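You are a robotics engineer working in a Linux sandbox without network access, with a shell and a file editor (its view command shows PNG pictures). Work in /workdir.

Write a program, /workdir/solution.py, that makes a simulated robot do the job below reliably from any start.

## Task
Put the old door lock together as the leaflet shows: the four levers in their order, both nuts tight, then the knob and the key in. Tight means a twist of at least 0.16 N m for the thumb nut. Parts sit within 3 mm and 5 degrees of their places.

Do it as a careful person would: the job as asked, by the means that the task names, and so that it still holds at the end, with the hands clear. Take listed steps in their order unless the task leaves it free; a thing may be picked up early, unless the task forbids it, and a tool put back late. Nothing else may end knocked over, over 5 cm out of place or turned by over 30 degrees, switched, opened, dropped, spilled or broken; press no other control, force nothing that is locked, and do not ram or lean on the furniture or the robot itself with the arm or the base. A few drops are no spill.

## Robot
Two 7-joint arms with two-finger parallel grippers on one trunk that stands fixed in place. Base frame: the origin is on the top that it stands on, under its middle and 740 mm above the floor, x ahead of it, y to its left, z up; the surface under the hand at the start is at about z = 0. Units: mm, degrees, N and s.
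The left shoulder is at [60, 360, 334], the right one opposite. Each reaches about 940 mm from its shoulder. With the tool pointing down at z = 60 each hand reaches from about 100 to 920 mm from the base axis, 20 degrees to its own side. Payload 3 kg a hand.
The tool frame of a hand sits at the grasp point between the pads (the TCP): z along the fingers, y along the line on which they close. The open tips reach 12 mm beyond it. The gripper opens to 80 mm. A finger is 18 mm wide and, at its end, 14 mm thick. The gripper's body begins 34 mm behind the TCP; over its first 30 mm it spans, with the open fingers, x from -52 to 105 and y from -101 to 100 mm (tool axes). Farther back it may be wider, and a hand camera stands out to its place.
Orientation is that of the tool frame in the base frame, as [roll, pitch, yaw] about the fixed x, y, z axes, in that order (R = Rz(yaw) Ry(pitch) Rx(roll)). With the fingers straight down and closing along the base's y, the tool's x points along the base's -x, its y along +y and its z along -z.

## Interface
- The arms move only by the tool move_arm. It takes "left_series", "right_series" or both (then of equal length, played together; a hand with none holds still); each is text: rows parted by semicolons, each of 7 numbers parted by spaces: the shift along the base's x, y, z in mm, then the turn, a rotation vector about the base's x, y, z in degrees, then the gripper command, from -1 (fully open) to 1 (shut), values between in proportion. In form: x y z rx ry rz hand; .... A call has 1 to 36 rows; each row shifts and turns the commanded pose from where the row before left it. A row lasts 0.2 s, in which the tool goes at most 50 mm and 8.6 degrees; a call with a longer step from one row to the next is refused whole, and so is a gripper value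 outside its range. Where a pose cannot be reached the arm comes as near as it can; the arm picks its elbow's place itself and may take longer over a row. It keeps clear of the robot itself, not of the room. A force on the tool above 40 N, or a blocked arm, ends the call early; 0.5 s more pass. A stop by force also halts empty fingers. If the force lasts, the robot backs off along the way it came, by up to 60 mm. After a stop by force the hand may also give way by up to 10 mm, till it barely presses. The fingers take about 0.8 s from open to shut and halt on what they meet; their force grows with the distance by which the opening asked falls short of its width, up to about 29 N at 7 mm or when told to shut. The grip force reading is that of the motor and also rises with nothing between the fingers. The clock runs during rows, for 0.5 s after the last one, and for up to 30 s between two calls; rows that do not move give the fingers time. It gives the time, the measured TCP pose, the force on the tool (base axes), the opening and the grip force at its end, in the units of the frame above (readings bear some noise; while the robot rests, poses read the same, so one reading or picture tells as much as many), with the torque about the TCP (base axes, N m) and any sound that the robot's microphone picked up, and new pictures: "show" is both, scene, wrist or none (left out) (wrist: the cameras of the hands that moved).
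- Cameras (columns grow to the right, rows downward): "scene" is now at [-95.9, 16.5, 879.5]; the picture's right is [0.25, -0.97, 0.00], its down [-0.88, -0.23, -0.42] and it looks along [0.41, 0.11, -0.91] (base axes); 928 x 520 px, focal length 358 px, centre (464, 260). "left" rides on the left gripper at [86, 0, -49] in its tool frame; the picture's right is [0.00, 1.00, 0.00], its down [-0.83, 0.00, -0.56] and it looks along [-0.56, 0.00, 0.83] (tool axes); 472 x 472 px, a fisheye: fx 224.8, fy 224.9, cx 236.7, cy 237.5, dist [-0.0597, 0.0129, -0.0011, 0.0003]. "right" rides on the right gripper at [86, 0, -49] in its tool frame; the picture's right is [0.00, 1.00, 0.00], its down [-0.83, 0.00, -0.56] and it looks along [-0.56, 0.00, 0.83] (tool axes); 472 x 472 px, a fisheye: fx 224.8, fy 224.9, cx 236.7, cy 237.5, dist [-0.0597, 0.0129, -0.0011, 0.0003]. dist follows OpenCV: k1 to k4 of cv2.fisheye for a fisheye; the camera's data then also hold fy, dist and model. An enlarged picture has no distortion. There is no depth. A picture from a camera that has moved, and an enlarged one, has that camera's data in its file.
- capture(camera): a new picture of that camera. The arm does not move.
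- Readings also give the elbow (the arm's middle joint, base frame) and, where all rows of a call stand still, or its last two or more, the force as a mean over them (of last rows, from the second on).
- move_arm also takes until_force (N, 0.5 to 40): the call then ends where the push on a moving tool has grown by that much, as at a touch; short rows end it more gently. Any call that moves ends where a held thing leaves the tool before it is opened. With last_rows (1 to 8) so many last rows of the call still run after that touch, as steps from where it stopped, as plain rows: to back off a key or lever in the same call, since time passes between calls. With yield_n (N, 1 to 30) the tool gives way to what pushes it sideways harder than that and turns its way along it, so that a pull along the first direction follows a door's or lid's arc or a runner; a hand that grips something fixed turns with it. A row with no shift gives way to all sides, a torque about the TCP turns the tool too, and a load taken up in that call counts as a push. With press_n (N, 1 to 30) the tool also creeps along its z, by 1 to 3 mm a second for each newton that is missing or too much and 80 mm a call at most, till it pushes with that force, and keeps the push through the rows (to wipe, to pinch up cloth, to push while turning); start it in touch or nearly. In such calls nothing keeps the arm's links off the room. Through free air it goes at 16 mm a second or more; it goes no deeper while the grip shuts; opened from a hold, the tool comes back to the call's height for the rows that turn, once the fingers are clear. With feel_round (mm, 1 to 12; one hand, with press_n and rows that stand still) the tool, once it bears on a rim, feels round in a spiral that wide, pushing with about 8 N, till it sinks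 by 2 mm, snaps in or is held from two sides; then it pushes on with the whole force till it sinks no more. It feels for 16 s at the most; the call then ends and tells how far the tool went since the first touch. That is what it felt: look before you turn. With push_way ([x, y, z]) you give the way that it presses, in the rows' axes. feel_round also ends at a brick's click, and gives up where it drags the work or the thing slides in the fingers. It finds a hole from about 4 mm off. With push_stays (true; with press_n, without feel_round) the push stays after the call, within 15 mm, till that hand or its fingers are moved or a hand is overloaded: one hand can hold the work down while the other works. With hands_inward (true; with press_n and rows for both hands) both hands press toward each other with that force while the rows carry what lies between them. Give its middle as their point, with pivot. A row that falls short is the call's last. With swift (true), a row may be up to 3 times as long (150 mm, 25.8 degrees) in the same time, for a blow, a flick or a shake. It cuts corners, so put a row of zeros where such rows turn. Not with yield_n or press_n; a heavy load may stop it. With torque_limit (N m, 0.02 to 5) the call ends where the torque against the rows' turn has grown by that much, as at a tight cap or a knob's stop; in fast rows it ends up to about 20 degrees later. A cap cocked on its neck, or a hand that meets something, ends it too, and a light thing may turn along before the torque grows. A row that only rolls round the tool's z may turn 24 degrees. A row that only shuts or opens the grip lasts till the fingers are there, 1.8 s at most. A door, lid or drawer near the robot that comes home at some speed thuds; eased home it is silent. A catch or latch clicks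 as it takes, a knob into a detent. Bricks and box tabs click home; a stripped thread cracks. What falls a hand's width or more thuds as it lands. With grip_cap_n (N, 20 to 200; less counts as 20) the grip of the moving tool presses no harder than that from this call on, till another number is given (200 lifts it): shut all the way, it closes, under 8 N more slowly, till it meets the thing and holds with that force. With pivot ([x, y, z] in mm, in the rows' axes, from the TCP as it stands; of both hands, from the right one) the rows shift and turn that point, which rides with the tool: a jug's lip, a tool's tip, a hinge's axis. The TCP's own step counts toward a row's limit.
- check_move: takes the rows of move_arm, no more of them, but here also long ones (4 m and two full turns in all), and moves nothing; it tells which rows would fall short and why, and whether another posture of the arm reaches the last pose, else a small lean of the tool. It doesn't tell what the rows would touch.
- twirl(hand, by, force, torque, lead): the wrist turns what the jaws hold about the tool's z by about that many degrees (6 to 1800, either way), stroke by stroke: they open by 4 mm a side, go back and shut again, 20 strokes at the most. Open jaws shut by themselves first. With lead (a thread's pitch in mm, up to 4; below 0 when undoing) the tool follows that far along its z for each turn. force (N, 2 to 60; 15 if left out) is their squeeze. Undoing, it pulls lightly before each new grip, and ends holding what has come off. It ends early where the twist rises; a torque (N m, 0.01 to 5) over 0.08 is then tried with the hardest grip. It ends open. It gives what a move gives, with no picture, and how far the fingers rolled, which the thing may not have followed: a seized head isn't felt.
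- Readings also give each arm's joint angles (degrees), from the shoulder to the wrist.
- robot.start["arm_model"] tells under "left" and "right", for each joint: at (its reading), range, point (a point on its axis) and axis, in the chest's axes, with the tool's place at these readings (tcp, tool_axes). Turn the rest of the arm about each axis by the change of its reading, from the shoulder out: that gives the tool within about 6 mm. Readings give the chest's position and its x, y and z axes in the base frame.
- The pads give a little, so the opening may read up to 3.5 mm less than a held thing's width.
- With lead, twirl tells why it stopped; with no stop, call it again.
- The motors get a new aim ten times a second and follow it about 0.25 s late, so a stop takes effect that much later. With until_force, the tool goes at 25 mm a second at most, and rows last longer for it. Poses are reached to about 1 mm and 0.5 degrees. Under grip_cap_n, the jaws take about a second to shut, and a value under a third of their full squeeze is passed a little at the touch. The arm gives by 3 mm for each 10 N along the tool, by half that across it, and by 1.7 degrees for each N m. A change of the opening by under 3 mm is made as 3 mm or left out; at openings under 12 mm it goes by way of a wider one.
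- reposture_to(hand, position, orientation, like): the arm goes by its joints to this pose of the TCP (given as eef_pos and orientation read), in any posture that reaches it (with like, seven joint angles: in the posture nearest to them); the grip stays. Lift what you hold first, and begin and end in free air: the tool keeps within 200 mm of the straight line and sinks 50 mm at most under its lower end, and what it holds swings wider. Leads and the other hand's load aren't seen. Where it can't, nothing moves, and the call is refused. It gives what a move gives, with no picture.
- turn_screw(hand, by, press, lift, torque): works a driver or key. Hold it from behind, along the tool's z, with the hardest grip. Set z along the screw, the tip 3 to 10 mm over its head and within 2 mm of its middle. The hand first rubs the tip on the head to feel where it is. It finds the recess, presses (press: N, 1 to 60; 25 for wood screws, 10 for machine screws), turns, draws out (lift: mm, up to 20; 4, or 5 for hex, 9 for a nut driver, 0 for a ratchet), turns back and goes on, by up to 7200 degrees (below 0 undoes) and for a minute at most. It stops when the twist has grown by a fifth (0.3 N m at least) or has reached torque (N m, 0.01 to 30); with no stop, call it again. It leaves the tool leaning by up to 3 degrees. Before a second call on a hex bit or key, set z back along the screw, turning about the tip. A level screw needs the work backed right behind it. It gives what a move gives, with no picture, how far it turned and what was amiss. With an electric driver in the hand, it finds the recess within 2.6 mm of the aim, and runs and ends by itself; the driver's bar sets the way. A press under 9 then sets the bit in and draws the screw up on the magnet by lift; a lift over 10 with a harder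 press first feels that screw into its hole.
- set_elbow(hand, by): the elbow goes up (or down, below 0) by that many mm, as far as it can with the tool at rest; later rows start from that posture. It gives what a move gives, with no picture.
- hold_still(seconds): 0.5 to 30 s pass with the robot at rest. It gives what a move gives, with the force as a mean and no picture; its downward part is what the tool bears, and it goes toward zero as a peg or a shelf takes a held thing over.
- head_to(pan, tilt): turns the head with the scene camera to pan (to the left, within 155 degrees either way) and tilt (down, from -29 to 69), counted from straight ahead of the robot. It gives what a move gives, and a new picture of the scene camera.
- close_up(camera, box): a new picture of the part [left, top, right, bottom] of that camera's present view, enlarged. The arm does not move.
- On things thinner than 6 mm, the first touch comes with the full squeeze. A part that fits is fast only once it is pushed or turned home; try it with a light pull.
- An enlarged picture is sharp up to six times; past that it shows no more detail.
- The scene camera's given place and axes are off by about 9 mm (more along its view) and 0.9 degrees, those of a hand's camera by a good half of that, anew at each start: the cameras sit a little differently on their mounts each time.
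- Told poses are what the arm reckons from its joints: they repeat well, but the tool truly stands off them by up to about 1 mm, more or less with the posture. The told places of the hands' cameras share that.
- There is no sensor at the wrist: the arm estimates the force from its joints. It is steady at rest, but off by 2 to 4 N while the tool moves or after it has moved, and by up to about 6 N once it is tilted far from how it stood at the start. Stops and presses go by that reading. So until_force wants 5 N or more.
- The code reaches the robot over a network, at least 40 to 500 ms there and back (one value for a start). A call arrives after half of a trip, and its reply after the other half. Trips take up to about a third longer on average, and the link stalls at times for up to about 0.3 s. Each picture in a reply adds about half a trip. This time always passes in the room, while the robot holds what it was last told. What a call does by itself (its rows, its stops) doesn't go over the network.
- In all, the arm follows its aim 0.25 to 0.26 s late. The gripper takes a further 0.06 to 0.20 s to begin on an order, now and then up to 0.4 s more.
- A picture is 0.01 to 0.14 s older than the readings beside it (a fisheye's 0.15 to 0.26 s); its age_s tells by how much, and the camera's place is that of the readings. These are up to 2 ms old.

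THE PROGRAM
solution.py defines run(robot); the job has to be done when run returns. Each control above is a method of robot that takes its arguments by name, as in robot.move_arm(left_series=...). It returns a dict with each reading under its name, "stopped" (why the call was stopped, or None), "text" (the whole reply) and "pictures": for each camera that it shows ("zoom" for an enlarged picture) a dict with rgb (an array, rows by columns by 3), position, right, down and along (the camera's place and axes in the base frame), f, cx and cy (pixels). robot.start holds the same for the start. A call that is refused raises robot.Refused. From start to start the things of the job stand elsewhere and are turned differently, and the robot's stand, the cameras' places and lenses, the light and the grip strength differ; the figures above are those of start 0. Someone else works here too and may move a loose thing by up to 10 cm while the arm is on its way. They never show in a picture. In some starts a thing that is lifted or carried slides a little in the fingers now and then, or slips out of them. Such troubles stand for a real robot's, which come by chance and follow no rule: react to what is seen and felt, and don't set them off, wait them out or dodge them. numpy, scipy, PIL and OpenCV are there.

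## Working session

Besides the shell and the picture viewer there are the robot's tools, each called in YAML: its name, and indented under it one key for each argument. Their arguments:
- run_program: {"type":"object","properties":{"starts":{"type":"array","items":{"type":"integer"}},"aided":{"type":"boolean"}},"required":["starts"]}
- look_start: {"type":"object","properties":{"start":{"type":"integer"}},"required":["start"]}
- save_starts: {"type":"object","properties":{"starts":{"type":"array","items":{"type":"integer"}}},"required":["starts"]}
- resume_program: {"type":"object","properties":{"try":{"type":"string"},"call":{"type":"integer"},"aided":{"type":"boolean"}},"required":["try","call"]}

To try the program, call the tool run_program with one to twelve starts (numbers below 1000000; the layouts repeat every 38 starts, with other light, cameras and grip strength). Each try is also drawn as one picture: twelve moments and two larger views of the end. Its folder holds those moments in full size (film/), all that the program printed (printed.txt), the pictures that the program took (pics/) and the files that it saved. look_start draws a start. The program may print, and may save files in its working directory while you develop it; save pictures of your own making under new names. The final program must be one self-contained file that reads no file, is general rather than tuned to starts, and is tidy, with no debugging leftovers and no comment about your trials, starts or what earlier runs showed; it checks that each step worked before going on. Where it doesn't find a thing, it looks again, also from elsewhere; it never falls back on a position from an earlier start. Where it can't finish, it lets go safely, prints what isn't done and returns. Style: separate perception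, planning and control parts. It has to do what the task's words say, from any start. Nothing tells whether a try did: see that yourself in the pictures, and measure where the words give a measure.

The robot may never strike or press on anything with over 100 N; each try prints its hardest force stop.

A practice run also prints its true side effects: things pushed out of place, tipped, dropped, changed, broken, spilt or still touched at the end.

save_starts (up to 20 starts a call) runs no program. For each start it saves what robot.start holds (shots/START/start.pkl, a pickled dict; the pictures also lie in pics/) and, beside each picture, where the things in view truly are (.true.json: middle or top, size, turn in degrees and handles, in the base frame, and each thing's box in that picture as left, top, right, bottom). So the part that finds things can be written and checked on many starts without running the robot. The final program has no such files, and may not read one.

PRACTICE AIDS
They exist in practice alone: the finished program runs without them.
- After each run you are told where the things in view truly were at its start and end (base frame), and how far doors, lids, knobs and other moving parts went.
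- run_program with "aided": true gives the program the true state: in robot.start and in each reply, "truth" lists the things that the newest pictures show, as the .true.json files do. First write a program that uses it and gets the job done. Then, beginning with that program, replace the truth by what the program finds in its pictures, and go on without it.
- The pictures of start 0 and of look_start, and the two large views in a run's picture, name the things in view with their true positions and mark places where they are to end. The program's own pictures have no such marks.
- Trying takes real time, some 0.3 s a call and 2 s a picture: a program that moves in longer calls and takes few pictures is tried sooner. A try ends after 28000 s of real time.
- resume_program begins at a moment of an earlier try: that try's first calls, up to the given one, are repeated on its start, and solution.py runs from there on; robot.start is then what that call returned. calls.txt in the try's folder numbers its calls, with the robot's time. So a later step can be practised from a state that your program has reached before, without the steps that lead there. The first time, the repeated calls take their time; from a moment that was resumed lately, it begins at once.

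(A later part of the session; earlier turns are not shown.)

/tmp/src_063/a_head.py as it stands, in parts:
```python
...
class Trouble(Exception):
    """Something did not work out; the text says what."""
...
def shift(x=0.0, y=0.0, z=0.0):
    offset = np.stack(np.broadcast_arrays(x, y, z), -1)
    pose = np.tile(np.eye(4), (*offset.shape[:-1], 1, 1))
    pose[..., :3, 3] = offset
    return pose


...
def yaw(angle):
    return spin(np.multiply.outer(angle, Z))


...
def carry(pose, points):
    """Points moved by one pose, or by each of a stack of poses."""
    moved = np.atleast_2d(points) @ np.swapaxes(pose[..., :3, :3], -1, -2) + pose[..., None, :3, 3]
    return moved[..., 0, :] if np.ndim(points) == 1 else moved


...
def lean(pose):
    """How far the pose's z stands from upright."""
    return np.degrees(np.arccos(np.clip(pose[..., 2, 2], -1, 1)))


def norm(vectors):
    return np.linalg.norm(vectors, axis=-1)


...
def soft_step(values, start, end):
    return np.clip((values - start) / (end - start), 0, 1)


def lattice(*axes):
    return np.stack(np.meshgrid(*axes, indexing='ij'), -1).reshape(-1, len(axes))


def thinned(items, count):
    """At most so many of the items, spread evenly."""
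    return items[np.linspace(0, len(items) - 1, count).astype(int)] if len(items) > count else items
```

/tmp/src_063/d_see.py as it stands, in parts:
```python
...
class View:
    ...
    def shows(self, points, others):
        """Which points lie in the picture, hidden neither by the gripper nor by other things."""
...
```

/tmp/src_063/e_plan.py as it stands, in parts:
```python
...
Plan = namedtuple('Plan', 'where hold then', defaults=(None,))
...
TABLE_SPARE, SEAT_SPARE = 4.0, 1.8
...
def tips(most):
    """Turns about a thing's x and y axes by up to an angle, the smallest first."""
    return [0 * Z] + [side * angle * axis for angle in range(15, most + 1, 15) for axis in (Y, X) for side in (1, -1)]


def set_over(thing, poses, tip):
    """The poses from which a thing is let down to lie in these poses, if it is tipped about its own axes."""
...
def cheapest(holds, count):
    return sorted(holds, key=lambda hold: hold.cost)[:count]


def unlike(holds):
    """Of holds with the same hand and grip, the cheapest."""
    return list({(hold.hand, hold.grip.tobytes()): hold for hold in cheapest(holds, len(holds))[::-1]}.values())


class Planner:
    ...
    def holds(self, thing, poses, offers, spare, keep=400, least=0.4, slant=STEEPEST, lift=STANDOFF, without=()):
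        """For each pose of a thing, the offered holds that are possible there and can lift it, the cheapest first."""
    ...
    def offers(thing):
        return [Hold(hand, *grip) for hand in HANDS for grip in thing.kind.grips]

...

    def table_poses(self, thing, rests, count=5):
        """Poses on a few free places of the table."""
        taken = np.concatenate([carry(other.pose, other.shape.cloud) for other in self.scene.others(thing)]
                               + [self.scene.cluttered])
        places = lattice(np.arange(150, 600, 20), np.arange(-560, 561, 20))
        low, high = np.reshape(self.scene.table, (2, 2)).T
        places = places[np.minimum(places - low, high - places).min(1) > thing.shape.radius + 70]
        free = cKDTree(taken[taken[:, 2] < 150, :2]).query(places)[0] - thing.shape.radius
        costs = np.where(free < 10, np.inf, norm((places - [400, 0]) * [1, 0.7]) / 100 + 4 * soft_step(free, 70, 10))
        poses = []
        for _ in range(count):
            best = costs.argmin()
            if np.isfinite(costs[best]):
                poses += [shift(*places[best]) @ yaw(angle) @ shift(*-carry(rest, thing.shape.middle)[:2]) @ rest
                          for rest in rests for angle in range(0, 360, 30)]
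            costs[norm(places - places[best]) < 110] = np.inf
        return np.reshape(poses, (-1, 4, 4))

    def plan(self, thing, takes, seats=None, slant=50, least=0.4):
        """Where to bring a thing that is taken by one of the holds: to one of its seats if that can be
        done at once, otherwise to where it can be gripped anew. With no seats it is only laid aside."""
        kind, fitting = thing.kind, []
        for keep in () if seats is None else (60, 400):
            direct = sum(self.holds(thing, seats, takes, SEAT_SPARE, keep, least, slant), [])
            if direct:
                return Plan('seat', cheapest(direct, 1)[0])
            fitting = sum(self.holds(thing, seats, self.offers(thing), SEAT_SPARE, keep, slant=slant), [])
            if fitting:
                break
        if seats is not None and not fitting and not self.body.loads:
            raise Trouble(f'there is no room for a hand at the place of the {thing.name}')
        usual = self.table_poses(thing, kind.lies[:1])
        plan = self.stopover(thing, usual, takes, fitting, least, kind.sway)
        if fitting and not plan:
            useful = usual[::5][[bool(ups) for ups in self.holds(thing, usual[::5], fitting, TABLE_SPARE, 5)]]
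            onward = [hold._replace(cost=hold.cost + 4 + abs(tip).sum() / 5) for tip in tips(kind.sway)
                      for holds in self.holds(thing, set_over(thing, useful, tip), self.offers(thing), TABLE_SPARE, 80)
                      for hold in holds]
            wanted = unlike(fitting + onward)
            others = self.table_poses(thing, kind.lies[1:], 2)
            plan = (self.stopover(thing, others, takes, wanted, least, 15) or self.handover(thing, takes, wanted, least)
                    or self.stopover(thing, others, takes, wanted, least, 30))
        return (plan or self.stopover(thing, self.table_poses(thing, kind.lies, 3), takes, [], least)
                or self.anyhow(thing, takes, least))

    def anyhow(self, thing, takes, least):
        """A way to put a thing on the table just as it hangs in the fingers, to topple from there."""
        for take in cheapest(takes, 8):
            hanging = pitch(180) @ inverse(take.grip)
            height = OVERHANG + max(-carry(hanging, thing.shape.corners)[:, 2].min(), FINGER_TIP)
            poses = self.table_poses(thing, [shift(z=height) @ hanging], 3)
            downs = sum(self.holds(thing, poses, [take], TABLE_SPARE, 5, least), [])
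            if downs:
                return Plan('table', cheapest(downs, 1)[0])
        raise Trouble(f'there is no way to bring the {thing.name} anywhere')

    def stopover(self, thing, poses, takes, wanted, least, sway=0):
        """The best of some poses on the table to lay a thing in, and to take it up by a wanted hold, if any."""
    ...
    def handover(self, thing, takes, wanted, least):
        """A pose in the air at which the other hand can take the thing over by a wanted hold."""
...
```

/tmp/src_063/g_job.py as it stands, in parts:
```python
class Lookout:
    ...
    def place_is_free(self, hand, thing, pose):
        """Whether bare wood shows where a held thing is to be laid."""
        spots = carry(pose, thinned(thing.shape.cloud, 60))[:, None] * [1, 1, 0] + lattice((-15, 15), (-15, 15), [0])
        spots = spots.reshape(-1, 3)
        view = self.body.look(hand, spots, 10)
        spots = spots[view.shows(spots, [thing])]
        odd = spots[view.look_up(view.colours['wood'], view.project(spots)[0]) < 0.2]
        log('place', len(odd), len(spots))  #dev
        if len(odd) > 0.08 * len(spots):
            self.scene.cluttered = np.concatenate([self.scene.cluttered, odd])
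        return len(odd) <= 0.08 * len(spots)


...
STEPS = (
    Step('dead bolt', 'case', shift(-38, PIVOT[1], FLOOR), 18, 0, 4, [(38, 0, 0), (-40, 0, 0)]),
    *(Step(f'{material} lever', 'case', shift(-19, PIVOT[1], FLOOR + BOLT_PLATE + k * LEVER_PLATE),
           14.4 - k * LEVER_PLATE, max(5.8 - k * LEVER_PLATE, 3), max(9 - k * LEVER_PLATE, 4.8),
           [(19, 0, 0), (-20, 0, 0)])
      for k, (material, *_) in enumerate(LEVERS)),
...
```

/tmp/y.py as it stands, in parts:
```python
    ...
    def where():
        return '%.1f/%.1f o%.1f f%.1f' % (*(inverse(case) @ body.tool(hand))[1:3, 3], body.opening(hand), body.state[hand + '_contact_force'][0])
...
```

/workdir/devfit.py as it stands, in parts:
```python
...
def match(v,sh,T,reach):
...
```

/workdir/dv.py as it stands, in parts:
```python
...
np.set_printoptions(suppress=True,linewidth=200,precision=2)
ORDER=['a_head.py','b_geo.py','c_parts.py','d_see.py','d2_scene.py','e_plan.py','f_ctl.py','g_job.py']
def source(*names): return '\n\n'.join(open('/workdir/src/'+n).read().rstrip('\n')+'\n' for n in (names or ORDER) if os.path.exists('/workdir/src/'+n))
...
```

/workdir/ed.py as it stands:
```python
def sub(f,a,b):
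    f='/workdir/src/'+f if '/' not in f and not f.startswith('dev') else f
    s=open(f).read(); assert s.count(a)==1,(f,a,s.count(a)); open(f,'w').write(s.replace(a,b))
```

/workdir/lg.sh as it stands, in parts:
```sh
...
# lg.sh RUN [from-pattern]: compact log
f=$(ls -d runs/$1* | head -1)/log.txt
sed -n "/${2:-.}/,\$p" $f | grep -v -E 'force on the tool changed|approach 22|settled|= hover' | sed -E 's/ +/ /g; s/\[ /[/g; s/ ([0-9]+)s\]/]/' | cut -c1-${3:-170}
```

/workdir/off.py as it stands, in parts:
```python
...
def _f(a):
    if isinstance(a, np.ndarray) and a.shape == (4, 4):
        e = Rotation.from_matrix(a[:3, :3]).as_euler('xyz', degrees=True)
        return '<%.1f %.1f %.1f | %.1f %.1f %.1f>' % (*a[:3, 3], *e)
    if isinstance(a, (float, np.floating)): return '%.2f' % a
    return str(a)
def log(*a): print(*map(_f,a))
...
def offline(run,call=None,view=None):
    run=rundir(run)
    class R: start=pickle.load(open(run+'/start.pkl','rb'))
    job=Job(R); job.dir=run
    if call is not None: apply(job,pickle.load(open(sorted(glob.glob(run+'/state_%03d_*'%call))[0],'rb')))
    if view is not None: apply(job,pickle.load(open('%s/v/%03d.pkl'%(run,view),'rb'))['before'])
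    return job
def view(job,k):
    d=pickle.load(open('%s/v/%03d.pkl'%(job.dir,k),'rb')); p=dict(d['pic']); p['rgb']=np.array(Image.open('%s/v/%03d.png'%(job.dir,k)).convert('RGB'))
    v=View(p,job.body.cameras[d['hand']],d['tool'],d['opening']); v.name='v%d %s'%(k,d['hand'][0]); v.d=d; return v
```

View /tmp/a.png

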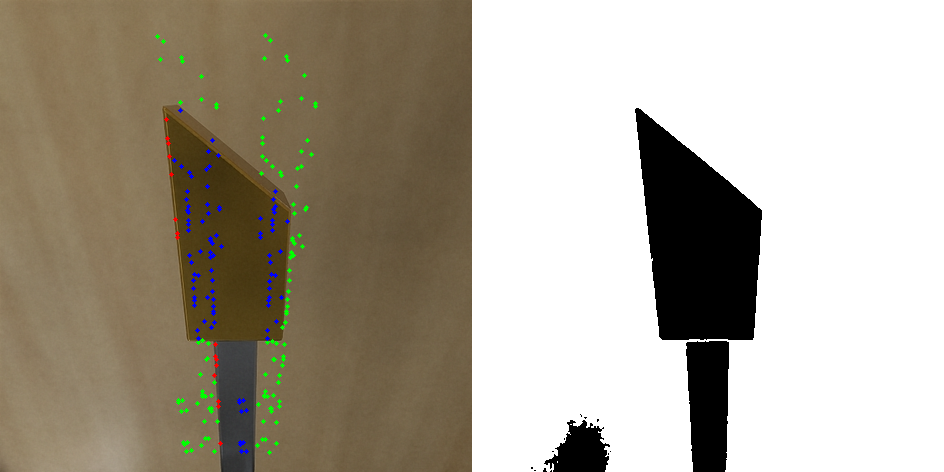

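```bash
cd /workdir; grep -n "^class Kind" -A78 src/c_parts.py; grep -n "return Kind" -A1 src/c_parts.py; cat > /tmp/t.py <<'EOF'
from off import *
from off import _f
import time
job=offline('063_start77',view=97)
P=job.planner; s=job.scene
step=[t for t in STEPS if t.name=='copper lever'][0]
th=s['copper lever']; print(_f(th.pose))
seats=shift(z=step.drop)@job.seats(step)
for k,hs in enumerate(P.holds(th,seats,P.offers(th),SEAT_SPARE,60,slant=50)):
    for h in hs: print('fit',k,h.hand,_f(h.grip),'%.1f %.1f'%(h.before.cost,h.cost))
takes,spare=P.takes(th); print(len(takes),spare,sum(t.hand=='right' for t in takes))
for h in takes[:12]: print('take',h.hand,_f(h.grip),'%.1f'%h.cost)
for keep in (60,400):
  for k,hs in enumerate(P.holds(th,seats,takes,SEAT_SPARE,keep,slant=50)):
    for h in hs[:6]: print('direct',keep,k,h.hand,_f(h.grip),'%.1f %.1f'%(h.before.cost,h.cost))
EOF
OPENBLAS_NUM_THREADS=1 python3 -c "exec(open('/tmp/t.py').read())"
```

```text
107:class Kind:
108-    """A kind of thing: its shape, the poses that leave it the same (twins), the ways in which it can
109-    lie (rests, the usual one first; lies, the steady ones), how far it may be tipped and
110-    still falls back into the usual one (sway), its usual height and its sites."""
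111-
112-    def __init__(self, shape, twins=(), sides=(), leans=(), sway=0, height=0.0, sites=(), steady=slice(None)):
113-        self.shape, self.sway, self.height, self.sites, self.loose = shape, sway, height, sites, bool(sites)
114-        self.twins = np.array([np.eye(4), *twins])
115-        self.period = 360 // int(np.sum(lean(self.twins) < 1))
116-        self.rests = [grounded(shape, np.eye(4))] + [resting(shape, down) for down in sides]
117-        self.lies = self.rests[steady]
118-        self.leans = [grounded(shape, pitch(angle)) for angle in leans]
119-        self.slack = (5, 5, 5, 12, 12, 10) if self.loose else (10, 10, 0.3, 0.1, 0.1, 5)
120-
121-    @functools.cached_property
122-    def grips(self):
123-        return self.fitting(grip for site in self.sites for grip in plain_pinches(site))
124-
125-    @functools.cached_property
126-    def tumbles(self):
127-        """Poses on the plane z = 0 with each side down in turn; of those that look the same, one."""
128-        downs = []
129-        for k in range(70):
130-            height, angle = (2 * k + 1) / 70 - 1, 2.4 * k
131-            down = np.array([np.cos(angle), np.sin(angle), 0]) * np.sqrt(1 - height ** 2) + height * Z
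132-            new = all(norm(self.twins[1:, :3, :3] @ down - other).min(initial=2) > 0.25 for other in downs)
133-            if new and (len(self.rests) > 1 or self.leans or height < -0.6):
134-                downs.append(down)
135-        return np.array([resting(self.shape, down) for down in downs])
136-
137-    def fitting(self, grips):
138-        """Those of the grips in which the gripper is clear of the thing itself."""
139-        points = thinned(self.shape.cloud, 1500)
140-        return [(tool, width, cost) for tool, width, cost in grips if gripper_clearance(tool, width + 3, points) > 0.5]
141-
142-    def rested(self, pose, tolerance=2.0):
143-        """The pose made to lie flat on the table or at the usual height, if it all but does."""
144-        for rest, twin, height in itertools.product(self.rests, self.twins, (0, self.height)):
145-            flat = yaw(heading(pose @ inverse(rest @ twin))) @ shift(z=height) @ rest @ twin
146-            flat[:2, 3] += (carry(pose, self.shape.middle) - carry(flat, self.shape.middle))[:2]
147-            if norm(carry(flat, self.shape.corners) - carry(pose, self.shape.corners)).max() < tolerance:
148-                return flat
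149-        return pose
150-
151-
152-class Thing:
153-    """A thing on the table or in a hand; its pose is None while it is not known."""
154-
155-    def __init__(self, name, kind):
156-        self.name, self.kind, self.shape = name, kind, kind.shape
157-        self.pose, self.inspected, self.fallen = None, False, False
158-
159-    @property
160-    def middle(self):
161-        return carry(self.pose, self.shape.middle)
162-
163-    @property
164-    def corners(self):
165-        return carry(self.pose, self.shape.corners)
166-
167-
168-# The lock, in the frame of its case: z = 0 is the case's underside and the bolts shoot toward -x.
169-FLOOR, RIM, COVER_TOP, STUD_TOP = 4.0, 22.0, 25.0, 37.0
170-PIVOT, KEY_WAY, KNOB_WAY, STUDS = (0, -22), (-28, 5), (40, 0), ((-58, 5.5), (56, -34))
171-LATCH_WAY = 28.1
172-BOLT_PLATE, LEVER_PLATE = 3.0, 2.5
173-JIG_HEIGHT = 12.0
174-THREAD_PITCH = 1.0
175-
176-
177-def pin(x, y, radius, z0, z1, material='steel'):
178-    return lathed(x, y, [(radius, z0), (radius, z1 - 1.1), (radius - 1.1, z1)], material, 16)
179-
180-
181-def case_kind():
182-    walls = [(-75, 75, -52.5, -49), (-75, 75, 49, 52.5), (71.5, 75, -49, 49),
183-             (-75, -71.5, -49, -36), (-75, -71.5, -8, 19), (-75, -71.5, 37, 49)]
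184-    solids = [block(-75, 75, -52.5, 52.5, 0, FLOOR, 'iron')] + [block(*wall, 0, RIM, 'iron') for wall in walls]
185-    solids += [prism(circle(*KNOB_WAY, 12.2), FLOOR, 7.4, 'iron'), prism(circle(*KEY_WAY, 6.6), FLOOR, 9.3, 'brass'),
190:    return Kind(Shape(solids, holes), height=JIG_HEIGHT)
191-
--
198:    return Kind(Shape(solids, spacing=3))
199-
--
210:    return Kind(shape, sides=(Y, -Y, Z), sites=sites, leans=(-20, -10, 10, 20), sway=15)
211-
--
223:    return Kind(shape, [shift(z=LEVER_PLATE) @ roll(180)], sites=sites, leans=(-15, 15), sway=45, height=15)
224-
--
237:    return Kind(shape, [yaw(180)], (X, Z), sway=15, sites=sites)
238-
--
248:    return Kind(shape, sides=(Y, -Y, Z), sites=sites, leans=(-9, 9))
249-
--
258:    return Kind(shape, sites=[Site((0, 0, 13), X, 13.6, (5, 2.5), 0, (0, 22, 0)), Site((0, 0, 13), Y, 56, (5, 2.5), 2)])
259-
--
265:    return Kind(shape, [yaw(angle) for angle in range(30, 360, 30)], (X, Z), sway=15, sites=sites)
266-
--
279:    return Kind(shape, [yaw(90), yaw(180), yaw(270)], (unit(np.array([1, 0, -0.42])), Z),
280-                sites=[Site((0, 0, 52), X, 49, (8,), turn=15)])
--
297:    return Kind(Shape(solids, spacing=1.2), sides=(Y, -Y, -X), height=KEY_IN_BLOCK[2, 3], sites=sites,
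298-                steady=slice(1, 3))
--
303:    return Kind(Shape([block(-150, 150, -58, 62, 0, 8, 'wood')] + rails, spacing=3))
304-
--
307:    return Kind(Shape([block(-80, 80, -30, 30, 0, 25, 'wood'), prism(circle(-40, 0, 5.3, 16), 24, 25.25, 'hole')]))
308-
--
316:    return Kind(Shape([Solid([(x, y, z) for x in (-218, 218) for y, z in outline], 'paper')], spacing=8))
317-
--
327:    return Kind(Shape(solids, spacing=10))
328-
<209.2 -138.5 0.0 | 0.0 0.0 120.0>
fit 0 right <3.0 0.0 10.3 | 180.0 0.0 0.0> 0.5 3.1
fit 0 right <6.5 0.0 10.3 | 180.0 0.0 0.0> 0.8 3.4
fit 0 right <0.0 0.0 10.3 | 180.0 0.0 0.0> 0.8 3.5
fit 0 right <13.0 0.0 10.3 | 180.0 0.0 0.0> 1.5 3.9
fit 0 right <-5.0 0.0 10.3 | 180.0 0.0 0.0> 1.3 4.1
fit 0 right <3.0 0.0 10.3 | 180.0 0.0 180.0> 0.5 4.5
fit 0 right <6.5 0.0 10.3 | 180.0 0.0 180.0> 0.8 4.8
fit 0 right <0.0 0.0 10.3 | 180.0 0.0 180.0> 0.8 4.8
fit 0 right <-13.0 0.0 10.3 | 180.0 0.0 0.0> 2.1 5.0
fit 0 right <13.0 0.0 10.3 | 180.0 0.0 180.0> 1.5 5.4
fit 0 right <-5.0 0.0 10.3 | 180.0 0.0 180.0> 1.3 5.4
fit 0 right <-13.0 0.0 10.3 | 180.0 0.0 180.0> 2.1 6.3
fit 1 right <3.0 0.0 -7.8 | 0.0 0.0 0.0> 0.5 3.1
fit 1 right <6.5 0.0 -7.8 | 0.0 0.0 0.0> 0.8 3.4
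fit 1 right <0.0 0.0 -7.8 | 0.0 0.0 0.0> 0.8 3.5
fit 1 right <13.0 0.0 -7.8 | 0.0 0.0 0.0> 1.5 3.9
fit 1 right <-5.0 0.0 -7.8 | 0.0 0.0 0.0> 1.3 4.1
fit 1 right <3.0 -0.0 -7.8 | 0.0 0.0 -180.0> 0.5 4.5
fit 1 right <6.5 -0.0 -7.8 | 0.0 0.0 -180.0> 0.8 4.8
fit 1 right <-0.0 -0.0 -7.8 | 0.0 0.0 -180.0> 0.8 4.8
fit 1 right <-13.0 0.0 -7.8 | 0.0 0.0 0.0> 2.1 5.0
fit 1 right <13.0 -0.0 -7.8 | 0.0 0.0 -180.0> 1.5 5.4
fit 1 right <-5.0 -0.0 -7.8 | 0.0 0.0 -180.0> 1.3 5.4
fit 1 right <-13.0 -0.0 -7.8 | 0.0 0.0 -180.0> 2.1 6.3
11 4.0 0
take left <3.0 0.0 12.7 | 180.0 0.0 180.0> 5.3
take left <3.0 0.0 12.7 | 180.0 0.0 0.0> 5.3
take left <6.5 0.0 12.7 | 180.0 0.0 180.0> 5.6
take left <6.5 0.0 12.7 | 180.0 0.0 0.0> 5.6
take left <0.0 0.0 12.7 | 180.0 0.0 180.0> 5.6
take left <0.0 0.0 12.7 | 180.0 0.0 0.0> 5.6
take left <13.0 0.0 12.7 | 180.0 0.0 0.0> 6.1
take left <13.0 0.0 12.7 | 180.0 0.0 180.0> 6.1
take left <-5.0 0.0 12.7 | 180.0 0.0 0.0> 6.2
take left <-5.0 0.0 12.7 | 180.0 0.0 180.0> 6.3
take left <-13.0 0.0 12.7 | 180.0 0.0 0.0> 7.1
```

```bash
cd /workdir; python3 fin.py 04 05 06 2>/dev/null | awk '{n++} /\/1[67][0-9]!|\/180!/ {print} END{print n}' | cut -c1-170; cat > /tmp/t.py <<'EOF'
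from off import *
job=offline('063_start77',view=97)
P=job.planner; s=job.scene
for step in STEPS:
    th=s[step.name]
    seats=job.seats(step)
    o=[x for x in P.offers(th) if x.hand=='left']
    sl=180-lean(seats[0]@np.array([x.grip for x in o]))
    print(step.name,len(o),(sl<=50).sum())
EOF
OPENBLAS_NUM_THREADS=1 python3 -c "exec(open('/tmp/t.py').read())"
```

```text
050_start20 dea 1/1/0 bra 0/0/0 ste 0/0/0 cop 1/0/0 bla 1/0/0 lat 373/-26/180! fol 1/0/0 cov 235/-7/0! kno 243/-41/0! key 326/2/0! [8.0, 8.0]
052_start33 dea 1/0/0 bra 1/0/0 ste 0/0/0 cop 0/0/0 bla 0/0/180! lat 468/0/0! fol 0/-1/0 cov 445/11/0! kno 298/-3/0! key 348/4/0! [8.0, 8.0]
063_start77 dea 2/0/0 bra 1/1/0 ste 1/1/0 cop 1/0/180! bla 1/0/0 lat 1/0/0 fol 1/0/0 cov 1/1/0 kno 1/0/0 key 1/0/0 [45.0, 45.0]
77
dead bolt 248 102
brass lever 1028 280
steel lever 1028 280
copper lever 1028 280
black lever 1028 280
follower 1058 318
latch 627 149
cover 40 40
first nut 384 112
second nut 384 112
knob 456 168
key 372 100
```

```bash
cd /workdir; cat > /tmp/e.py <<'EOF'
from ed import sub
import re
s=open('src/e_plan.py').read()
a=s.index('    def plan(self, thing, takes'); b=s.index('    def anyhow(')
new='''    def plan(self, thing, takes, seats=None, slant=50, least=0.4):
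        """Where to bring a thing that is taken by one of the holds: to one of its seats if that can be
        done at once, otherwise to where it can be gripped anew. With no seats it is only laid aside."""
        lies = thing.kind.lies
        return (seats is not None and self.toward(thing, takes, seats, slant, least)
                or self.stopover(thing, self.table_poses(thing, lies[:1]), takes, [], least, thing.kind.sway)
                or self.stopover(thing, self.table_poses(thing, lies, 3), takes, [], least)
                or self.stopover(thing, self.table_poses(thing, lies, 16), takes, [], least)
                or self.anyhow(thing, takes, least))

    def toward(self, thing, takes, seats, slant, least):
        """The first leg of a way to one of the seats, if there is one. A thing that can lie in one way only
        is rather taken by an awkward hold than handed over, which would turn it upside down."""
        kind, usual = thing.kind, self.table_poses(thing, thing.kind.lies[:1])
        for keep in (60, 400):
            direct = sum(self.holds(thing, seats, takes, SEAT_SPARE, keep, least, slant), [])
            if direct:
                return Plan('seat', cheapest(direct, 1)[0])
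            fitting = sum(self.holds(thing, seats, self.offers(thing), SEAT_SPARE, keep, slant=slant), [])
            if fitting and (plan := self.stopover(thing, usual, takes, fitting, least, kind.sway)):
                return plan
            if fitting and len(kind.lies) > 1:
                break
        if not fitting:
            if self.body.loads:
                return None
            raise Trouble(f'there is no room for a hand at the place of the {thing.name}')
        useful = usual[::5][[bool(ups) for ups in self.holds(thing, usual[::5], fitting, TABLE_SPARE, 5)]]
        onward = [hold._replace(cost=hold.cost + 4 + abs(tip).sum() / 5) for tip in tips(kind.sway)
                  for holds in self.holds(thing, set_over(thing, useful, tip), self.offers(thing), TABLE_SPARE, 80)
                  for hold in holds]
        wanted, others = unlike(fitting + onward), self.table_poses(thing, kind.lies[1:], 2)
        return (self.stopover(thing, others, takes, wanted, least, 15) or self.handover(thing, takes, wanted, least)
                or self.stopover(thing, others, takes, wanted, least, 30))

'''
open('src/e_plan.py','w').write(s[:a]+new+s[b:])
sub('e_plan.py',"poses = self.table_poses(thing, [shift(z=height) @ hanging], 3)","poses = self.table_poses(thing, [shift(z=height) @ hanging], 10)")
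sub('g_job.py',"""        spots = spots[view.shows(spots, [thing])]
""","""        spots = spots[np.all([view.shows(spots + by, [thing]) for by in lattice((-4, 4), (-4, 4), [0])], 0)]
""")
EOF
python3 /tmp/e.py; cat > /tmp/t.py <<'EOF'
from off import *
from off import _f
import time
def show(pl): print('  ',pl.where,pl.hold.hand,_f(pl.hold.grip),_f(pl.hold.pose),'%.1f'%pl.hold.cost, pl.then and (pl.then.hand,_f(pl.then.grip)))
for v in (91,97,104):
    job=offline('063_start77',view=v)
    P=job.planner; s=job.scene
    step=[t for t in STEPS if t.name=='copper lever'][0]
    th=s['copper lever']; print(v,_f(th.pose),list(job.body.loads))
    seats=shift(z=step.drop)@job.seats(step)
    t=time.time(); takes,spare=P.takes(th); show(P.plan(th,takes,seats,50)); print(time.time()-t)
job=offline('063_start97',view=90)
s=job.scene; thing=s['latch']; v=view(job,90); P=job.planner
job.body.look=lambda *a: v
print(job.lookout.place_is_free('left',thing,shift(594,340,5)@yaw(-90)))
s.cluttered=np.array([[590,340,0.],[590,400,0],[590,280,0]])
t=time.time()
try: show(P.plan(thing,[job.handler.hold('left')],least=-1))
except Trouble as e: print(e)
print(time.time()-t)
EOF
OPENBLAS_NUM_THREADS=1 python3 -c "exec(open('/tmp/t.py').read())"
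```

```text
91 <332.4 624.3 15.0 | 0.0 -0.0 -18.7> []
   seat left <2.5 0.0 13.2 | 180.0 -15.0 180.0> <327.0 220.0 26.7 | 0.2 0.2 -90.1> 10.9 None
7.092273712158203
97 <209.2 -138.5 0.0 | 0.0 0.0 120.0> []
   table left <3.0 0.0 12.7 | 180.0 0.0 180.0> <470.0 -240.0 5.0 | 0.0 0.0 0.0> 7.4 None
7.920270204544067
104 <209.1 -138.9 0.0 | 0.0 0.0 89.8> []
   table left <3.0 0.0 12.7 | 180.0 0.0 0.0> <470.0 -240.0 5.0 | 0.0 0.0 0.0> 7.4 None
9.074828386306763
place 0 87
True
there is no way to bring the latch anywhere
1.8251292705535889
```

```bash
cd /workdir; cat > /tmp/e.py <<'EOF'
from ed import sub
s=open('src/e_plan.py').read()
a=s.index('    def table_poses(self'); b=s.index('    def plan(self, thing')
new='''    def table_poses(self, thing, rests, count=5):
        """Poses on some free places of the table; the narrow places come last."""
        taken = np.concatenate([carry(other.pose, other.shape.cloud) for other in self.scene.others(thing)]
                               + [self.scene.cluttered])
        taken, radius = cKDTree(taken[taken[:, 2] < 150, :2]), thing.shape.radius
        places = lattice(np.arange(150, 600, 20), np.arange(-560, 561, 20))
        low, high = np.reshape(self.scene.table, (2, 2)).T
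        places = places[np.minimum(places - low, high - places).min(1) > radius + 70]
        free = taken.query(places)[0]
        costs = np.where(free > radius + 10, 4 * soft_step(free - radius, 70, 10), 30 - free / 10)
        costs = np.where(free > 25, costs + norm((places - [400, 0]) * [1, 0.7]) / 100, np.inf)
        poses = []
        for _ in range(count):
            best = costs.argmin()
            if np.isfinite(costs[best]):
                poses += [shift(*places[best]) @ yaw(angle) @ shift(*-carry(rest, thing.shape.middle)[:2]) @ rest
                          for rest in rests for angle in range(0, 360, 30)]
            costs[norm(places - places[best]) < 110] = np.inf
        poses = np.reshape(poses, (-1, 4, 4))
        return poses[np.all(taken.query(carry(poses, thinned(thing.shape.cloud, 200))[..., :2])[0] > 10, 1)]

'''
open('src/e_plan.py','w').write(s[:a]+new+s[b:])
sub('e_plan.py',"self.table_poses(thing, lies, 16)","self.table_poses(thing, lies, 30)")
sub('e_plan.py',"[shift(z=height) @ hanging], 10)","[shift(z=height) @ hanging], 12)")
EOF
python3 /tmp/e.py; cat >> /tmp/t.py <<'EOF'
print(P.table_poses(s['brass lever'],[],2).shape)
for n in ('cover','latch','dead bolt','follower','key','knob'):
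    th=s[n]; ps=P.table_poses(th,th.kind.lies[:1],5); print(n,len(ps),{tuple(int(x) for x in np.round(carry(p,th.shape.middle)[:2])) for p in ps})
EOF
OPENBLAS_NUM_THREADS=1 python3 -c "exec(open('/tmp/t.py').read())"
```

```text
91 <332.4 624.3 15.0 | 0.0 -0.0 -18.7> []
   seat left <2.5 0.0 13.2 | 180.0 -15.0 180.0> <327.0 220.0 26.7 | 0.2 0.2 -90.1> 10.9 None
6.291492223739624
97 <209.2 -138.5 0.0 | 0.0 0.0 120.0> []
   table left <3.0 0.0 12.7 | 180.0 0.0 180.0> <470.0 -240.0 5.0 | 0.0 0.0 0.0> 7.4 None
8.235232591629028
104 <209.1 -138.9 0.0 | 0.0 0.0 89.8> []
   table left <3.0 0.0 12.7 | 180.0 0.0 0.0> <470.0 -240.0 5.0 | 0.0 0.0 0.0> 7.4 None
11.180783033370972
place 0 87
True
   table left <18.1 -0.2 12.8 | -179.5 -0.1 180.0> <512.0 383.5 5.0 | 0.0 0.0 -30.0> 0.4 None
2.4294025897979736
(0, 4, 4)
cover 60 {(270, -520), (590, -540), (150, -100), (170, 140), (150, -560)}
latch 60 {(290, -500), (590, -520), (190, 120), (210, 240), (190, -560)}
dead bolt 60 {(290, -480), (210, 120), (390, -560), (590, -380), (210, 240)}
follower 60 {(570, -360), (230, 340), (490, 420), (230, 220), (250, 100)}
key 60 {(230, 100), (570, -360), (470, 440), (210, 220), (250, -440)}
knob 60 {(230, 100), (570, -360), (290, -460), (470, 440), (230, 220)}
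```

```bash
cd /workdir; cat fz.py | head -50
```

```text
from off import *
from off import _f
import random,traceback,time,sys
log=lambda *a:None
import off; off.log=log
off.SURE=2
random.seed(int(sys.argv[1])); t0=time.time(); n=bad=0
runs=[r for r in glob.glob('runs/0[456]*_start*') if len(glob.glob(r+'/v/*.png'))>120]
while time.time()-t0<500:
    run=random.choice(runs); k=random.randrange(45,len(glob.glob(run+'/v/*.png'))-1)
    try: job=offline(run,view=k); v=view(job,k)
    except Exception as e: continue
    s=job.scene
    try:
        if job.body.loads:
            hand=list(job.body.loads)[0]; th=job.body.loads[hand][0]
            th.pose=th.pose@shift(*np.random.normal(size=3)*4)@spin(np.random.normal(size=3)*random.choice((1,10,30)))
            job.lookout.regard(hand,[v]); kind='regard'
        else:
            th=random.choice([t for t in s.things.values() if t.kind.loose]); th.fallen=random.random()<0.25
            if th in s.lock: s.lock.remove(th)
            ray=v.pose[:3,2]; p=v.eye-ray*v.eye[2]/min(ray[2],-0.1)
            th.pose=shift(*p+np.random.normal(size=3)*[30,30,0]+[0,0,random.choice((0,20,60))])@spin(np.random.normal(size=3)*random.choice((1,90)))
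            s.refine(th,[v]+([view(job,k-1)] if random.random()<.6 else [])); 
        n+=1
    except Exception:
        bad+=1; print(run,k,th.name,traceback.format_exc()[-500:])
print('done',n,bad)
```

```bash
cd /workdir; grep -n "def source" -A8 dv.py; nproc; cat > /tmp/pr.py <<'EOF'
import sys,os
import dv
src=sys.argv[1]; part=int(sys.argv[2])
_s=dv.source
import glob as _g
dv.source=lambda: ''.join(open(f).read() for f in sorted(_g.glob(src+'/*.py')))
from off import *
from off import _f
import off,re,time,traceback
off.log=lambda *a:None
runs=sorted(glob.glob('runs/06[1-3]_start*'))[part::3]
t0=time.time()
for run in runs:
    for line in open(run+'/log.txt'):
        m=re.match(r'\[(\d+) v(\d+) \d+s\] plan (.*?) (seat|table|hand) ',line)
        if not m or (m[4]=='seat' and int(m[1])%4): continue
        try: job=offline(run,view=int(m[2]))
        except Exception: continue
        P=job.planner; th=job.scene[m[3]]; step=job.to_do[0]
        if job.body.loads or th.pose is None: continue
        seats=shift(z=step.drop)@job.seats(step) if step.name==th.name else None
        try:
            takes,spare=P.takes(th)
            pl=P.plan(th,takes,seats,4 if 'nut' in th.name else 20 if th.name=='knob' else 50)
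            print(run,m[2],th.name,pl.where,pl.hold.hand,_f(pl.hold.grip),_f(pl.hold.pose),flush=True)
        except Exception as e: print(run,m[2],th.name,'EXC',repr(e),flush=True)
EOF
for k in 0 1 2; do for s in /tmp/src_063 src; do OPENBLAS_NUM_THREADS=1 timeout 540 python3 -c "import sys; sys.argv=['x','$s','$k']; exec(open('/tmp/pr.py').read())" > /tmp/pr_$(basename $s)_$k.txt 2>&1 & done; done; wait; wc -l /tmp/pr_*; for k in 0 1 2; do diff /tmp/pr_src_063_$k.txt /tmp/pr_src_$k.txt; done | cut -c1-170 | head -60
```

```text
8:def source(*names): return '\n\n'.join(open('/workdir/src/'+n).read().rstrip('\n')+'\n' for n in (names or ORDER) if os.path.exists('/workdir/src/'+n))
9-def overlay(v,items,scale=1,text=''):
10-    im=Image.fromarray(v.rgb); im=im.resize((int(im.width*scale),int(im.height*scale)),Image.BICUBIC); d=ImageDraw.Draw(im)
11-    for k,(sh,T) in enumerate(items):
12-        idx,_=sh.edges_seen((np.linalg.inv(T)@np.r_[v.eye,1])[:3]); u,_=v.project(sh.points[idx]@T[:3,:3].T+T[:3,3])
13-        for x,y in (u+.5)*scale-.5:
14-            if -5<x<2000 and -5<y<2000: d.rectangle([round(x),round(y),round(x)+(scale>1.4),round(y)+(scale>1.9)],fill=[(255,0,0),(0,255,0),(0,200,255),(255,0,255)][k%4])
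15-    d.text((3,3),text or getattr(v,'name',''),fill=(0,0,255),font_size=14); return im
16-NAMES={'lock case':'case','dead bolt':'dead bolt','latch bolt':'latch','brass follower':'follower','lock cover':'cover','thumb nut':'nut','white door knob':'knob','iron door key':'key','lock parts board':'board','knob block':'key block','leaflet':'leaflet',**{m+' lock lever':m+' lever' for m in('brass','steel','copper','black')}}
2
   20 /tmp/pr_src_0.txt
   20 /tmp/pr_src_063_0.txt
   21 /tmp/pr_src_063_1.txt
   31 /tmp/pr_src_063_2.txt
   21 /tmp/pr_src_1.txt
   31 /tmp/pr_src_2.txt
  144 total
16,18c16,18
< runs/063_start77 90 copper lever table left <3.0 0.0 9.2 | 180.0 0.0 180.0> <210.0 -140.0 5.0 | 0.0 0.0 120.0>
< runs/063_start77 97 copper lever table left <3.0 0.0 12.7 | 180.0 0.0 0.0> <210.0 -140.0 5.0 | 0.0 0.0 90.0>
< runs/063_start77 104 copper lever hand left <0.0 0.0 12.7 | 180.0 0.0 90.0> <339.9 -1.1 300.6 | 121.2 -9.1 168.7>
---
> runs/063_start77 90 copper lever seat left <2.5 0.0 13.2 | 180.0 -15.0 180.0> <327.0 220.0 26.7 | 0.2 0.2 -90.1>
> runs/063_start77 97 copper lever table left <3.0 0.0 12.7 | 180.0 0.0 180.0> <470.0 -240.0 5.0 | 0.0 0.0 0.0>
> runs/063_start77 104 copper lever table left <3.0 0.0 12.7 | 180.0 0.0 0.0> <470.0 -240.0 5.0 | 0.0 0.0 0.0>
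24,26c24,26
< runs/063_start96 152 follower table left <11.3 1.6 8.0 | 0.0 -75.0 8.0> <514.9 271.5 18.6 | 152.6 -73.0 148.5>
< runs/063_start96 156 follower table left <11.3 0.8 8.0 | 0.0 -75.0 4.0> <514.9 271.5 18.6 | 165.4 -74.5 135.1>
< runs/063_start96 160 follower table left <11.3 1.6 8.0 | 0.0 -75.0 8.0> <514.9 271.5 18.6 | 152.6 -73.0 148.5>
---
> runs/063_start96 152 follower table left <11.3 1.6 8.0 | 0.0 -75.0 8.0> <598.5 484.9 18.6 | 152.6 -73.0 -121.5>
> runs/063_start96 156 follower table left <11.3 0.8 8.0 | 0.0 -75.0 4.0> <598.5 484.9 18.6 | 165.4 -74.5 -134.9>
> runs/063_start96 160 follower table left <11.3 1.6 8.0 | 0.0 -75.0 8.0> <598.5 484.9 18.6 | 152.6 -73.0 -121.5>
```

```bash
cd /workdir; cat > /tmp/e.py <<'EOF'
from ed import sub
sub('e_plan.py',"""        for take in cheapest(takes, 8):
            hanging""","""        for count, take in itertools.product((3, 30), cheapest(takes, 8)):
            hanging""")
sub('e_plan.py',"[shift(z=height) @ hanging], 12)","[shift(z=height) @ hanging], count)")
EOF
python3 /tmp/e.py; python3 build.py; rm -rf /tmp/src_064; cp -r src /tmp/src_064
```

```text
2831 lines
```

run_program:
  starts: [97,77,100,101,102,103]
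  aided: true

```text
start 97: the program ran to its end; ended at 1736 s after 717 calls; force stops 0; side effects: none; picture: runs/064_start97/film.png
truly, at the start (base frame, mm): dead bolt middle [201.0, 3.0, 10.0], turned -78.0 degrees; brass lock lever middle [387.0, 260.0, 16.0], turned 7.0 degrees; steel lock lever middle [398.0, 161.0, 16.0], turned 7.0 degrees; copper lock lever middle [381.0, 309.0, 16.0], turned 8.0 degrees; black lock lever middle [392.0, 211.0, 16.0], turned 6.0 degrees; latch bolt middle [376.0, 266.0, 24.0], turned -66.0 degrees; brass follower middle [332.0, 390.0, 11.0], turned -100.0 degrees; lock cover middle [160.0, -103.0, 9.0], turned -107.0 degrees; white door knob middle [361.0, -216.0, 33.0], turned 9.0 degrees; iron door key middle [440.0, -402.0, 43.0], turned -73.0 degrees; thumb nut middle [210.0, -232.0, 8.0], turned 94.0 degrees; thumb nut middle [331.0, -348.0, 8.0], turned -130.0 degrees; leaflet middle [617.0, -23.0, 133.0], turned -85.0 degrees; lock parts board middle [397.0, 186.0, 8.0], turned -83.0 degrees; lock case middle [350.0, -100.0, 30.0], turned -90.0 degrees; knob block middle [426.0, -355.0, 13.0], turned -73.0 degrees
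truly, at the end (base frame, mm): dead bolt middle [328.0, -63.0, 24.0], turned -91.0 degrees; brass lock lever middle [328.0, -81.0, 20.0], turned -91.0 degrees; steel lock lever middle [328.0, -81.0, 23.0], turned -91.0 degrees; copper lock lever middle [328.0, -81.0, 25.0], turned -92.0 degrees; black lock lever middle [328.0, -81.0, 28.0], turned -93.0 degrees; latch bolt middle [374.0, -84.0, 22.0], turned -91.0 degrees; brass follower middle [350.0, -140.0, 27.0], turned -90.0 degrees; lock cover middle [350.0, -100.0, 43.0], turned -90.0 degrees; white door knob middle [350.0, -141.0, 53.0], turned 180.0 degrees; iron door key middle [356.0, -71.0, 55.0], turned -90.0 degrees; thumb nut middle [315.0, -155.0, 45.0], turned -35.0 degrees; thumb nut middle [355.0, -42.0, 45.0], turned -133.0 degrees

start 77: the program ran to its end; ended at 1199 s after 550 calls; force stops 0; side effects: none; picture: runs/064_start77/film.png
truly, at the start (base frame, mm): dead bolt middle [220.0, 598.0, 13.0], turned 168.0 degrees; brass lock lever middle [316.0, 577.0, 16.0], turned -19.0 degrees; steel lock lever middle [284.0, 482.0, 16.0], turned -19.0 degrees; copper lock lever middle [332.0, 624.0, 16.0], turned -19.0 degrees; black lock lever middle [300.0, 530.0, 16.0], turned -19.0 degrees; latch bolt middle [236.0, 242.0, 6.0], turned 106.0 degrees; brass follower middle [440.0, 354.0, 11.0], turned -103.0 degrees; lock cover middle [176.0, 32.0, 9.0], turned 111.0 degrees; white door knob middle [299.0, -232.0, 33.0], turned 147.0 degrees; iron door key middle [393.0, -120.0, 43.0], turned -108.0 degrees; thumb nut middle [315.0, -84.0, 8.0], turned -14.0 degrees; thumb nut middle [370.0, 53.0, 8.0], turned -77.0 degrees; leaflet middle [639.0, 77.0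, 133.0], turned -94.0 degrees; lock parts board middle [294.0, 505.0, 8.0], turned -109.0 degrees; lock case middle [350.0, 200.0, 30.0], turned -90.0 degrees; knob block middle [408.0, -74.0, 13.0], turned -108.0 degrees
truly, at the end (base frame, mm): dead bolt middle [328.0, 238.0, 24.0], turned -90.0 degrees; brass lock lever middle [328.0, 218.0, 20.0], turned -90.0 degrees; steel lock lever middle [328.0, 218.0, 23.0], turned -90.0 degrees; copper lock lever middle [328.0, 218.0, 25.0], turned -90.0 degrees; black lock lever middle [327.0, 218.0, 28.0], turned -89.0 degrees; latch bolt middle [375.0, 216.0, 22.0], turned -90.0 degrees; brass follower middle [350.0, 160.0, 27.0], turned -90.0 degrees; lock cover middle [350.0, 200.0, 43.0], turned -90.0 degrees; white door knob middle [349.0, 160.0, 53.0], turned 180.0 degrees; iron door key middle [355.0, 227.0, 54.0], turned -91.0 degrees; thumb nut middle [356.0, 257.0, 45.0], turned 157.0 degrees; thumb nut middle [316.0, 143.0, 45.0], turned -22.0 degrees

start 100: the program ran to its end; ended at 1851 s after 788 calls; force stops 0; side effects: none; picture: runs/064_start100/film.png
truly, at the start (base frame, mm): dead bolt middle [287.0, 399.0, 26.0], turned 129.0 degrees; brass lock lever middle [269.0, 360.0, 16.0], turned -6.0 degrees; steel lock lever middle [258.0, 260.0, 16.0], turned -6.0 degrees; copper lock lever middle [274.0, 409.0, 16.0], turned -6.0 degrees; black lock lever middle [264.0, 310.0, 16.0], turned -6.0 degrees; latch bolt middle [523.0, 265.0, 6.0], turned 178.0 degrees; brass follower middle [440.0, 140.0, 11.0], turned -106.0 degrees; lock cover middle [279.0, -224.0, 9.0], turned 88.0 degrees; white door knob middle [84.0, -148.0, 33.0], turned 5.0 degrees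; iron door key middle [464.0, -281.0, 43.0], turned -85.0 degrees; thumb nut middle [146.0, -223.0, 8.0], turned 83.0 degrees; thumb nut middle [471.0, -60.0, 8.0], turned 29.0 degrees; leaflet middle [634.0, -30.0, 133.0], turned -84.0 degrees; lock case middle [350.0, 0.0, 30.0], turned -90.0 degrees; knob block middle [459.0, -233.0, 13.0], turned -85.0 degrees; lock parts board middle [263.0, 285.0, 8.0], turned -96.0 degrees
truly, at the end (base frame, mm): dead bolt middle [328.0, 39.0, 24.0], turned -90.0 degrees; brass lock lever middle [328.0, 19.0, 20.0], turned -91.0 degrees; steel lock lever middle [328.0, 19.0, 23.0], turned -91.0 degrees; copper lock lever middle [328.0, 19.0, 25.0], turned -92.0 degrees; black lock lever middle [328.0, 19.0, 28.0], turned -93.0 degrees; latch bolt middle [374.0, 15.0, 22.0], turned -91.0 degrees; brass follower middle [349.0, -39.0, 27.0], turned -89.0 degrees; lock cover middle [349.0, 1.0, 43.0], turned -90.0 degrees; white door knob middle [349.0, -38.0, 53.0], turned 180.0 degrees; iron door key middle [355.0, 29.0, 54.0], turned -90.0 degrees; thumb nut middle [355.0, 58.0, 45.0], turned -178.0 degrees; thumb nut middle [315.0, -55.0, 45.0], turned -41.0 degrees

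start 101: the program ran to its end; ended at 1274 s after 560 calls; force stops 0; side effects: none; picture: runs/064_start101/film.png
truly, at the start (base frame, mm): dead bolt middle [311.0, 254.0, 24.0], turned 123.0 degrees; brass lock lever middle [275.0, 268.0, 16.0], turned -2.0 degrees; steel lock lever middle [271.0, 168.0, 16.0], turned -2.0 degrees; copper lock lever middle [276.0, 318.0, 16.0], turned -2.0 degrees; black lock lever middle [273.0, 218.0, 16.0], turned -2.0 degrees; latch bolt middle [234.0, 128.0, 18.0], turned -44.0 degrees; brass follower middle [423.0, 133.0, 11.0], turned -111.0 degrees; lock cover middle [132.0, -513.0, 9.0], turned 128.0 degrees; white door knob middle [263.0, -270.0, 33.0], turned 122.0 degrees; iron door key middle [364.0, -396.0, 43.0], turned -122.0 degrees; thumb nut middle [194.0, -221.0, 8.0], turned -166.0 degrees; thumb nut middle [418.0, -474.0, 8.0], turned -143.0 degrees; leaflet middle [620.0, -152.0, 133.0], turned -90.0 degrees; lock case middle [350.0, -100.0, 30.0], turned -90.0 degrees; knob block middle [390.0, -355.0, 13.0], turned -122.0 degrees; lock parts board middle [274.0, 193.0, 8.0], turned -92.0 degrees
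truly, at the end (base frame, mm): dead bolt middle [329.0, -63.0, 24.0], turned -90.0 degrees; brass lock lever middle [328.0, -82.0, 20.0], turned -90.0 degrees; steel lock lever middle [329.0, -82.0, 23.0], turned -90.0 degrees; copper lock lever middle [329.0, -82.0, 25.0], turned -91.0 degrees; black lock lever middle [329.0, -82.0, 28.0], turned -91.0 degrees; latch bolt middle [375.0, -84.0, 22.0], turned -90.0 degrees; brass follower middle [350.0, -140.0, 27.0], turned -87.0 degrees; lock cover middle [350.0, -100.0, 43.0], turned -90.0 degrees; white door knob middle [351.0, -140.0, 53.0], turned 180.0 degrees; iron door key middle [355.0, -72.0, 54.0], turned -89.0 degrees; thumb nut middle [316.0, -156.0, 45.0], turned 119.0 degrees; thumb nut middle [356.0, -42.0, 45.0], turned -124.0 degrees

start 102: the program ran to its end; ended at 1442 s after 580 calls; force stops 0; side effects: none; picture: runs/064_start102/film.png
truly, at the start (base frame, mm): dead bolt middle [259.0, -231.0, 11.0], turned 140.0 degrees; brass lock lever middle [312.0, 332.0, 16.0], turned 3.0 degrees; steel lock lever middle [318.0, 232.0, 16.0], turned 3.0 degrees; copper lock lever middle [309.0, 382.0, 16.0], turned 3.0 degrees; black lock lever middle [315.0, 282.0, 16.0], turned 3.0 degrees; latch bolt middle [214.0, -11.0, 6.0], turned -111.0 degrees; brass follower middle [123.0, 37.0, 11.0], turned -94.0 degrees; lock cover middle [227.0, -321.0, 9.0], turned 108.0 degrees; white door knob middle [529.0, -344.0, 33.0], turned -98.0 degrees; iron door key middle [392.0, -350.0, 43.0], turned -84.0 degrees; thumb nut middle [462.0, -380.0, 8.0], turned 155.0 degrees; thumb nut middle [164.0, -73.0, 8.0], turned -57.0 degrees; leaflet middle [602.0, 43.0, 133.0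], turned -92.0 degrees; knob block middle [387.0, -302.0, 13.0], turned -84.0 degrees; lock parts board middle [319.0, 257.0, 8.0], turned -87.0 degrees; lock case middle [350.0, -50.0, 30.0], turned -90.0 degrees
truly, at the end (base frame, mm): dead bolt middle [329.0, -13.0, 24.0], turned -90.0 degrees; brass lock lever middle [328.0, -31.0, 20.0], turned -90.0 degrees; steel lock lever middle [328.0, -31.0, 23.0], turned -90.0 degrees; copper lock lever middle [328.0, -31.0, 25.0], turned -90.0 degrees; black lock lever middle [328.0, -31.0, 28.0], turned -90.0 degrees; latch bolt middle [374.0, -35.0, 22.0], turned -91.0 degrees; lock cover middle [350.0, -50.0, 43.0], turned -90.0 degrees; white door knob middle [350.0, -90.0, 53.0], turned 179.0 degrees; iron door key middle [355.0, -22.0, 54.0], turned -91.0 degrees; thumb nut middle [356.0, 8.0, 45.0], turned -159.0 degrees; thumb nut middle [316.0, -106.0, 45.0], turned 111.0 degrees

start 103: the program ran to its end; ended at 1394 s after 615 calls; force stops 0; side effects: none; picture: runs/064_start103/film.png
truly, at the start (base frame, mm): dead bolt middle [332.0, 173.0, 26.0], turned 73.0 degrees; brass lock lever middle [396.0, 380.0, 16.0], turned -23.0 degrees; steel lock lever middle [357.0, 287.0, 16.0], turned -23.0 degrees; copper lock lever middle [415.0, 426.0, 16.0], turned -23.0 degrees; black lock lever middle [376.0, 333.0, 16.0], turned -23.0 degrees; latch bolt middle [294.0, 399.0, 11.0], turned 162.0 degrees; brass follower middle [197.0, 14.0, 11.0], turned 120.0 degrees; lock cover middle [179.0, -194.0, 9.0], turned -138.0 degrees; white door knob middle [205.0, -339.0, 33.0], turned -142.0 degrees; iron door key middle [481.0, -317.0, 43.0], turned -101.0 degrees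; thumb nut middle [392.0, -263.0, 8.0], turned 171.0 degrees; thumb nut middle [412.0, -175.0, 8.0], turned 73.0 degrees; knob block middle [490.0, -270.0, 13.0], turned -101.0 degrees; leaflet middle [634.0, 63.0, 133.0], turned -96.0 degrees; lock parts board middle [368.0, 310.0, 8.0], turned -113.0 degrees; lock case middle [350.0, 0.0, 30.0], turned -90.0 degrees
truly, at the end (base frame, mm): dead bolt middle [328.0, 38.0, 24.0], turned -90.0 degrees; brass lock lever middle [328.0, 18.0, 20.0], turned -91.0 degrees; steel lock lever middle [328.0, 19.0, 23.0], turned -91.0 degrees; copper lock lever middle [328.0, 18.0, 25.0], turned -91.0 degrees; black lock lever middle [328.0, 19.0, 28.0], turned -91.0 degrees; latch bolt middle [374.0, 16.0, 22.0], turned -90.0 degrees; lock cover middle [350.0, 0.0, 43.0], turned -90.0 degrees; white door knob middle [350.0, -40.0, 53.0], turned -180.0 degrees; iron door key middle [355.0, 29.0, 55.0], turned -91.0 degrees; thumb nut middle [316.0, -57.0, 45.0], turned 13.0 degrees; thumb nut middle [355.0, 58.0, 45.0], turned 154.0 degrees
```

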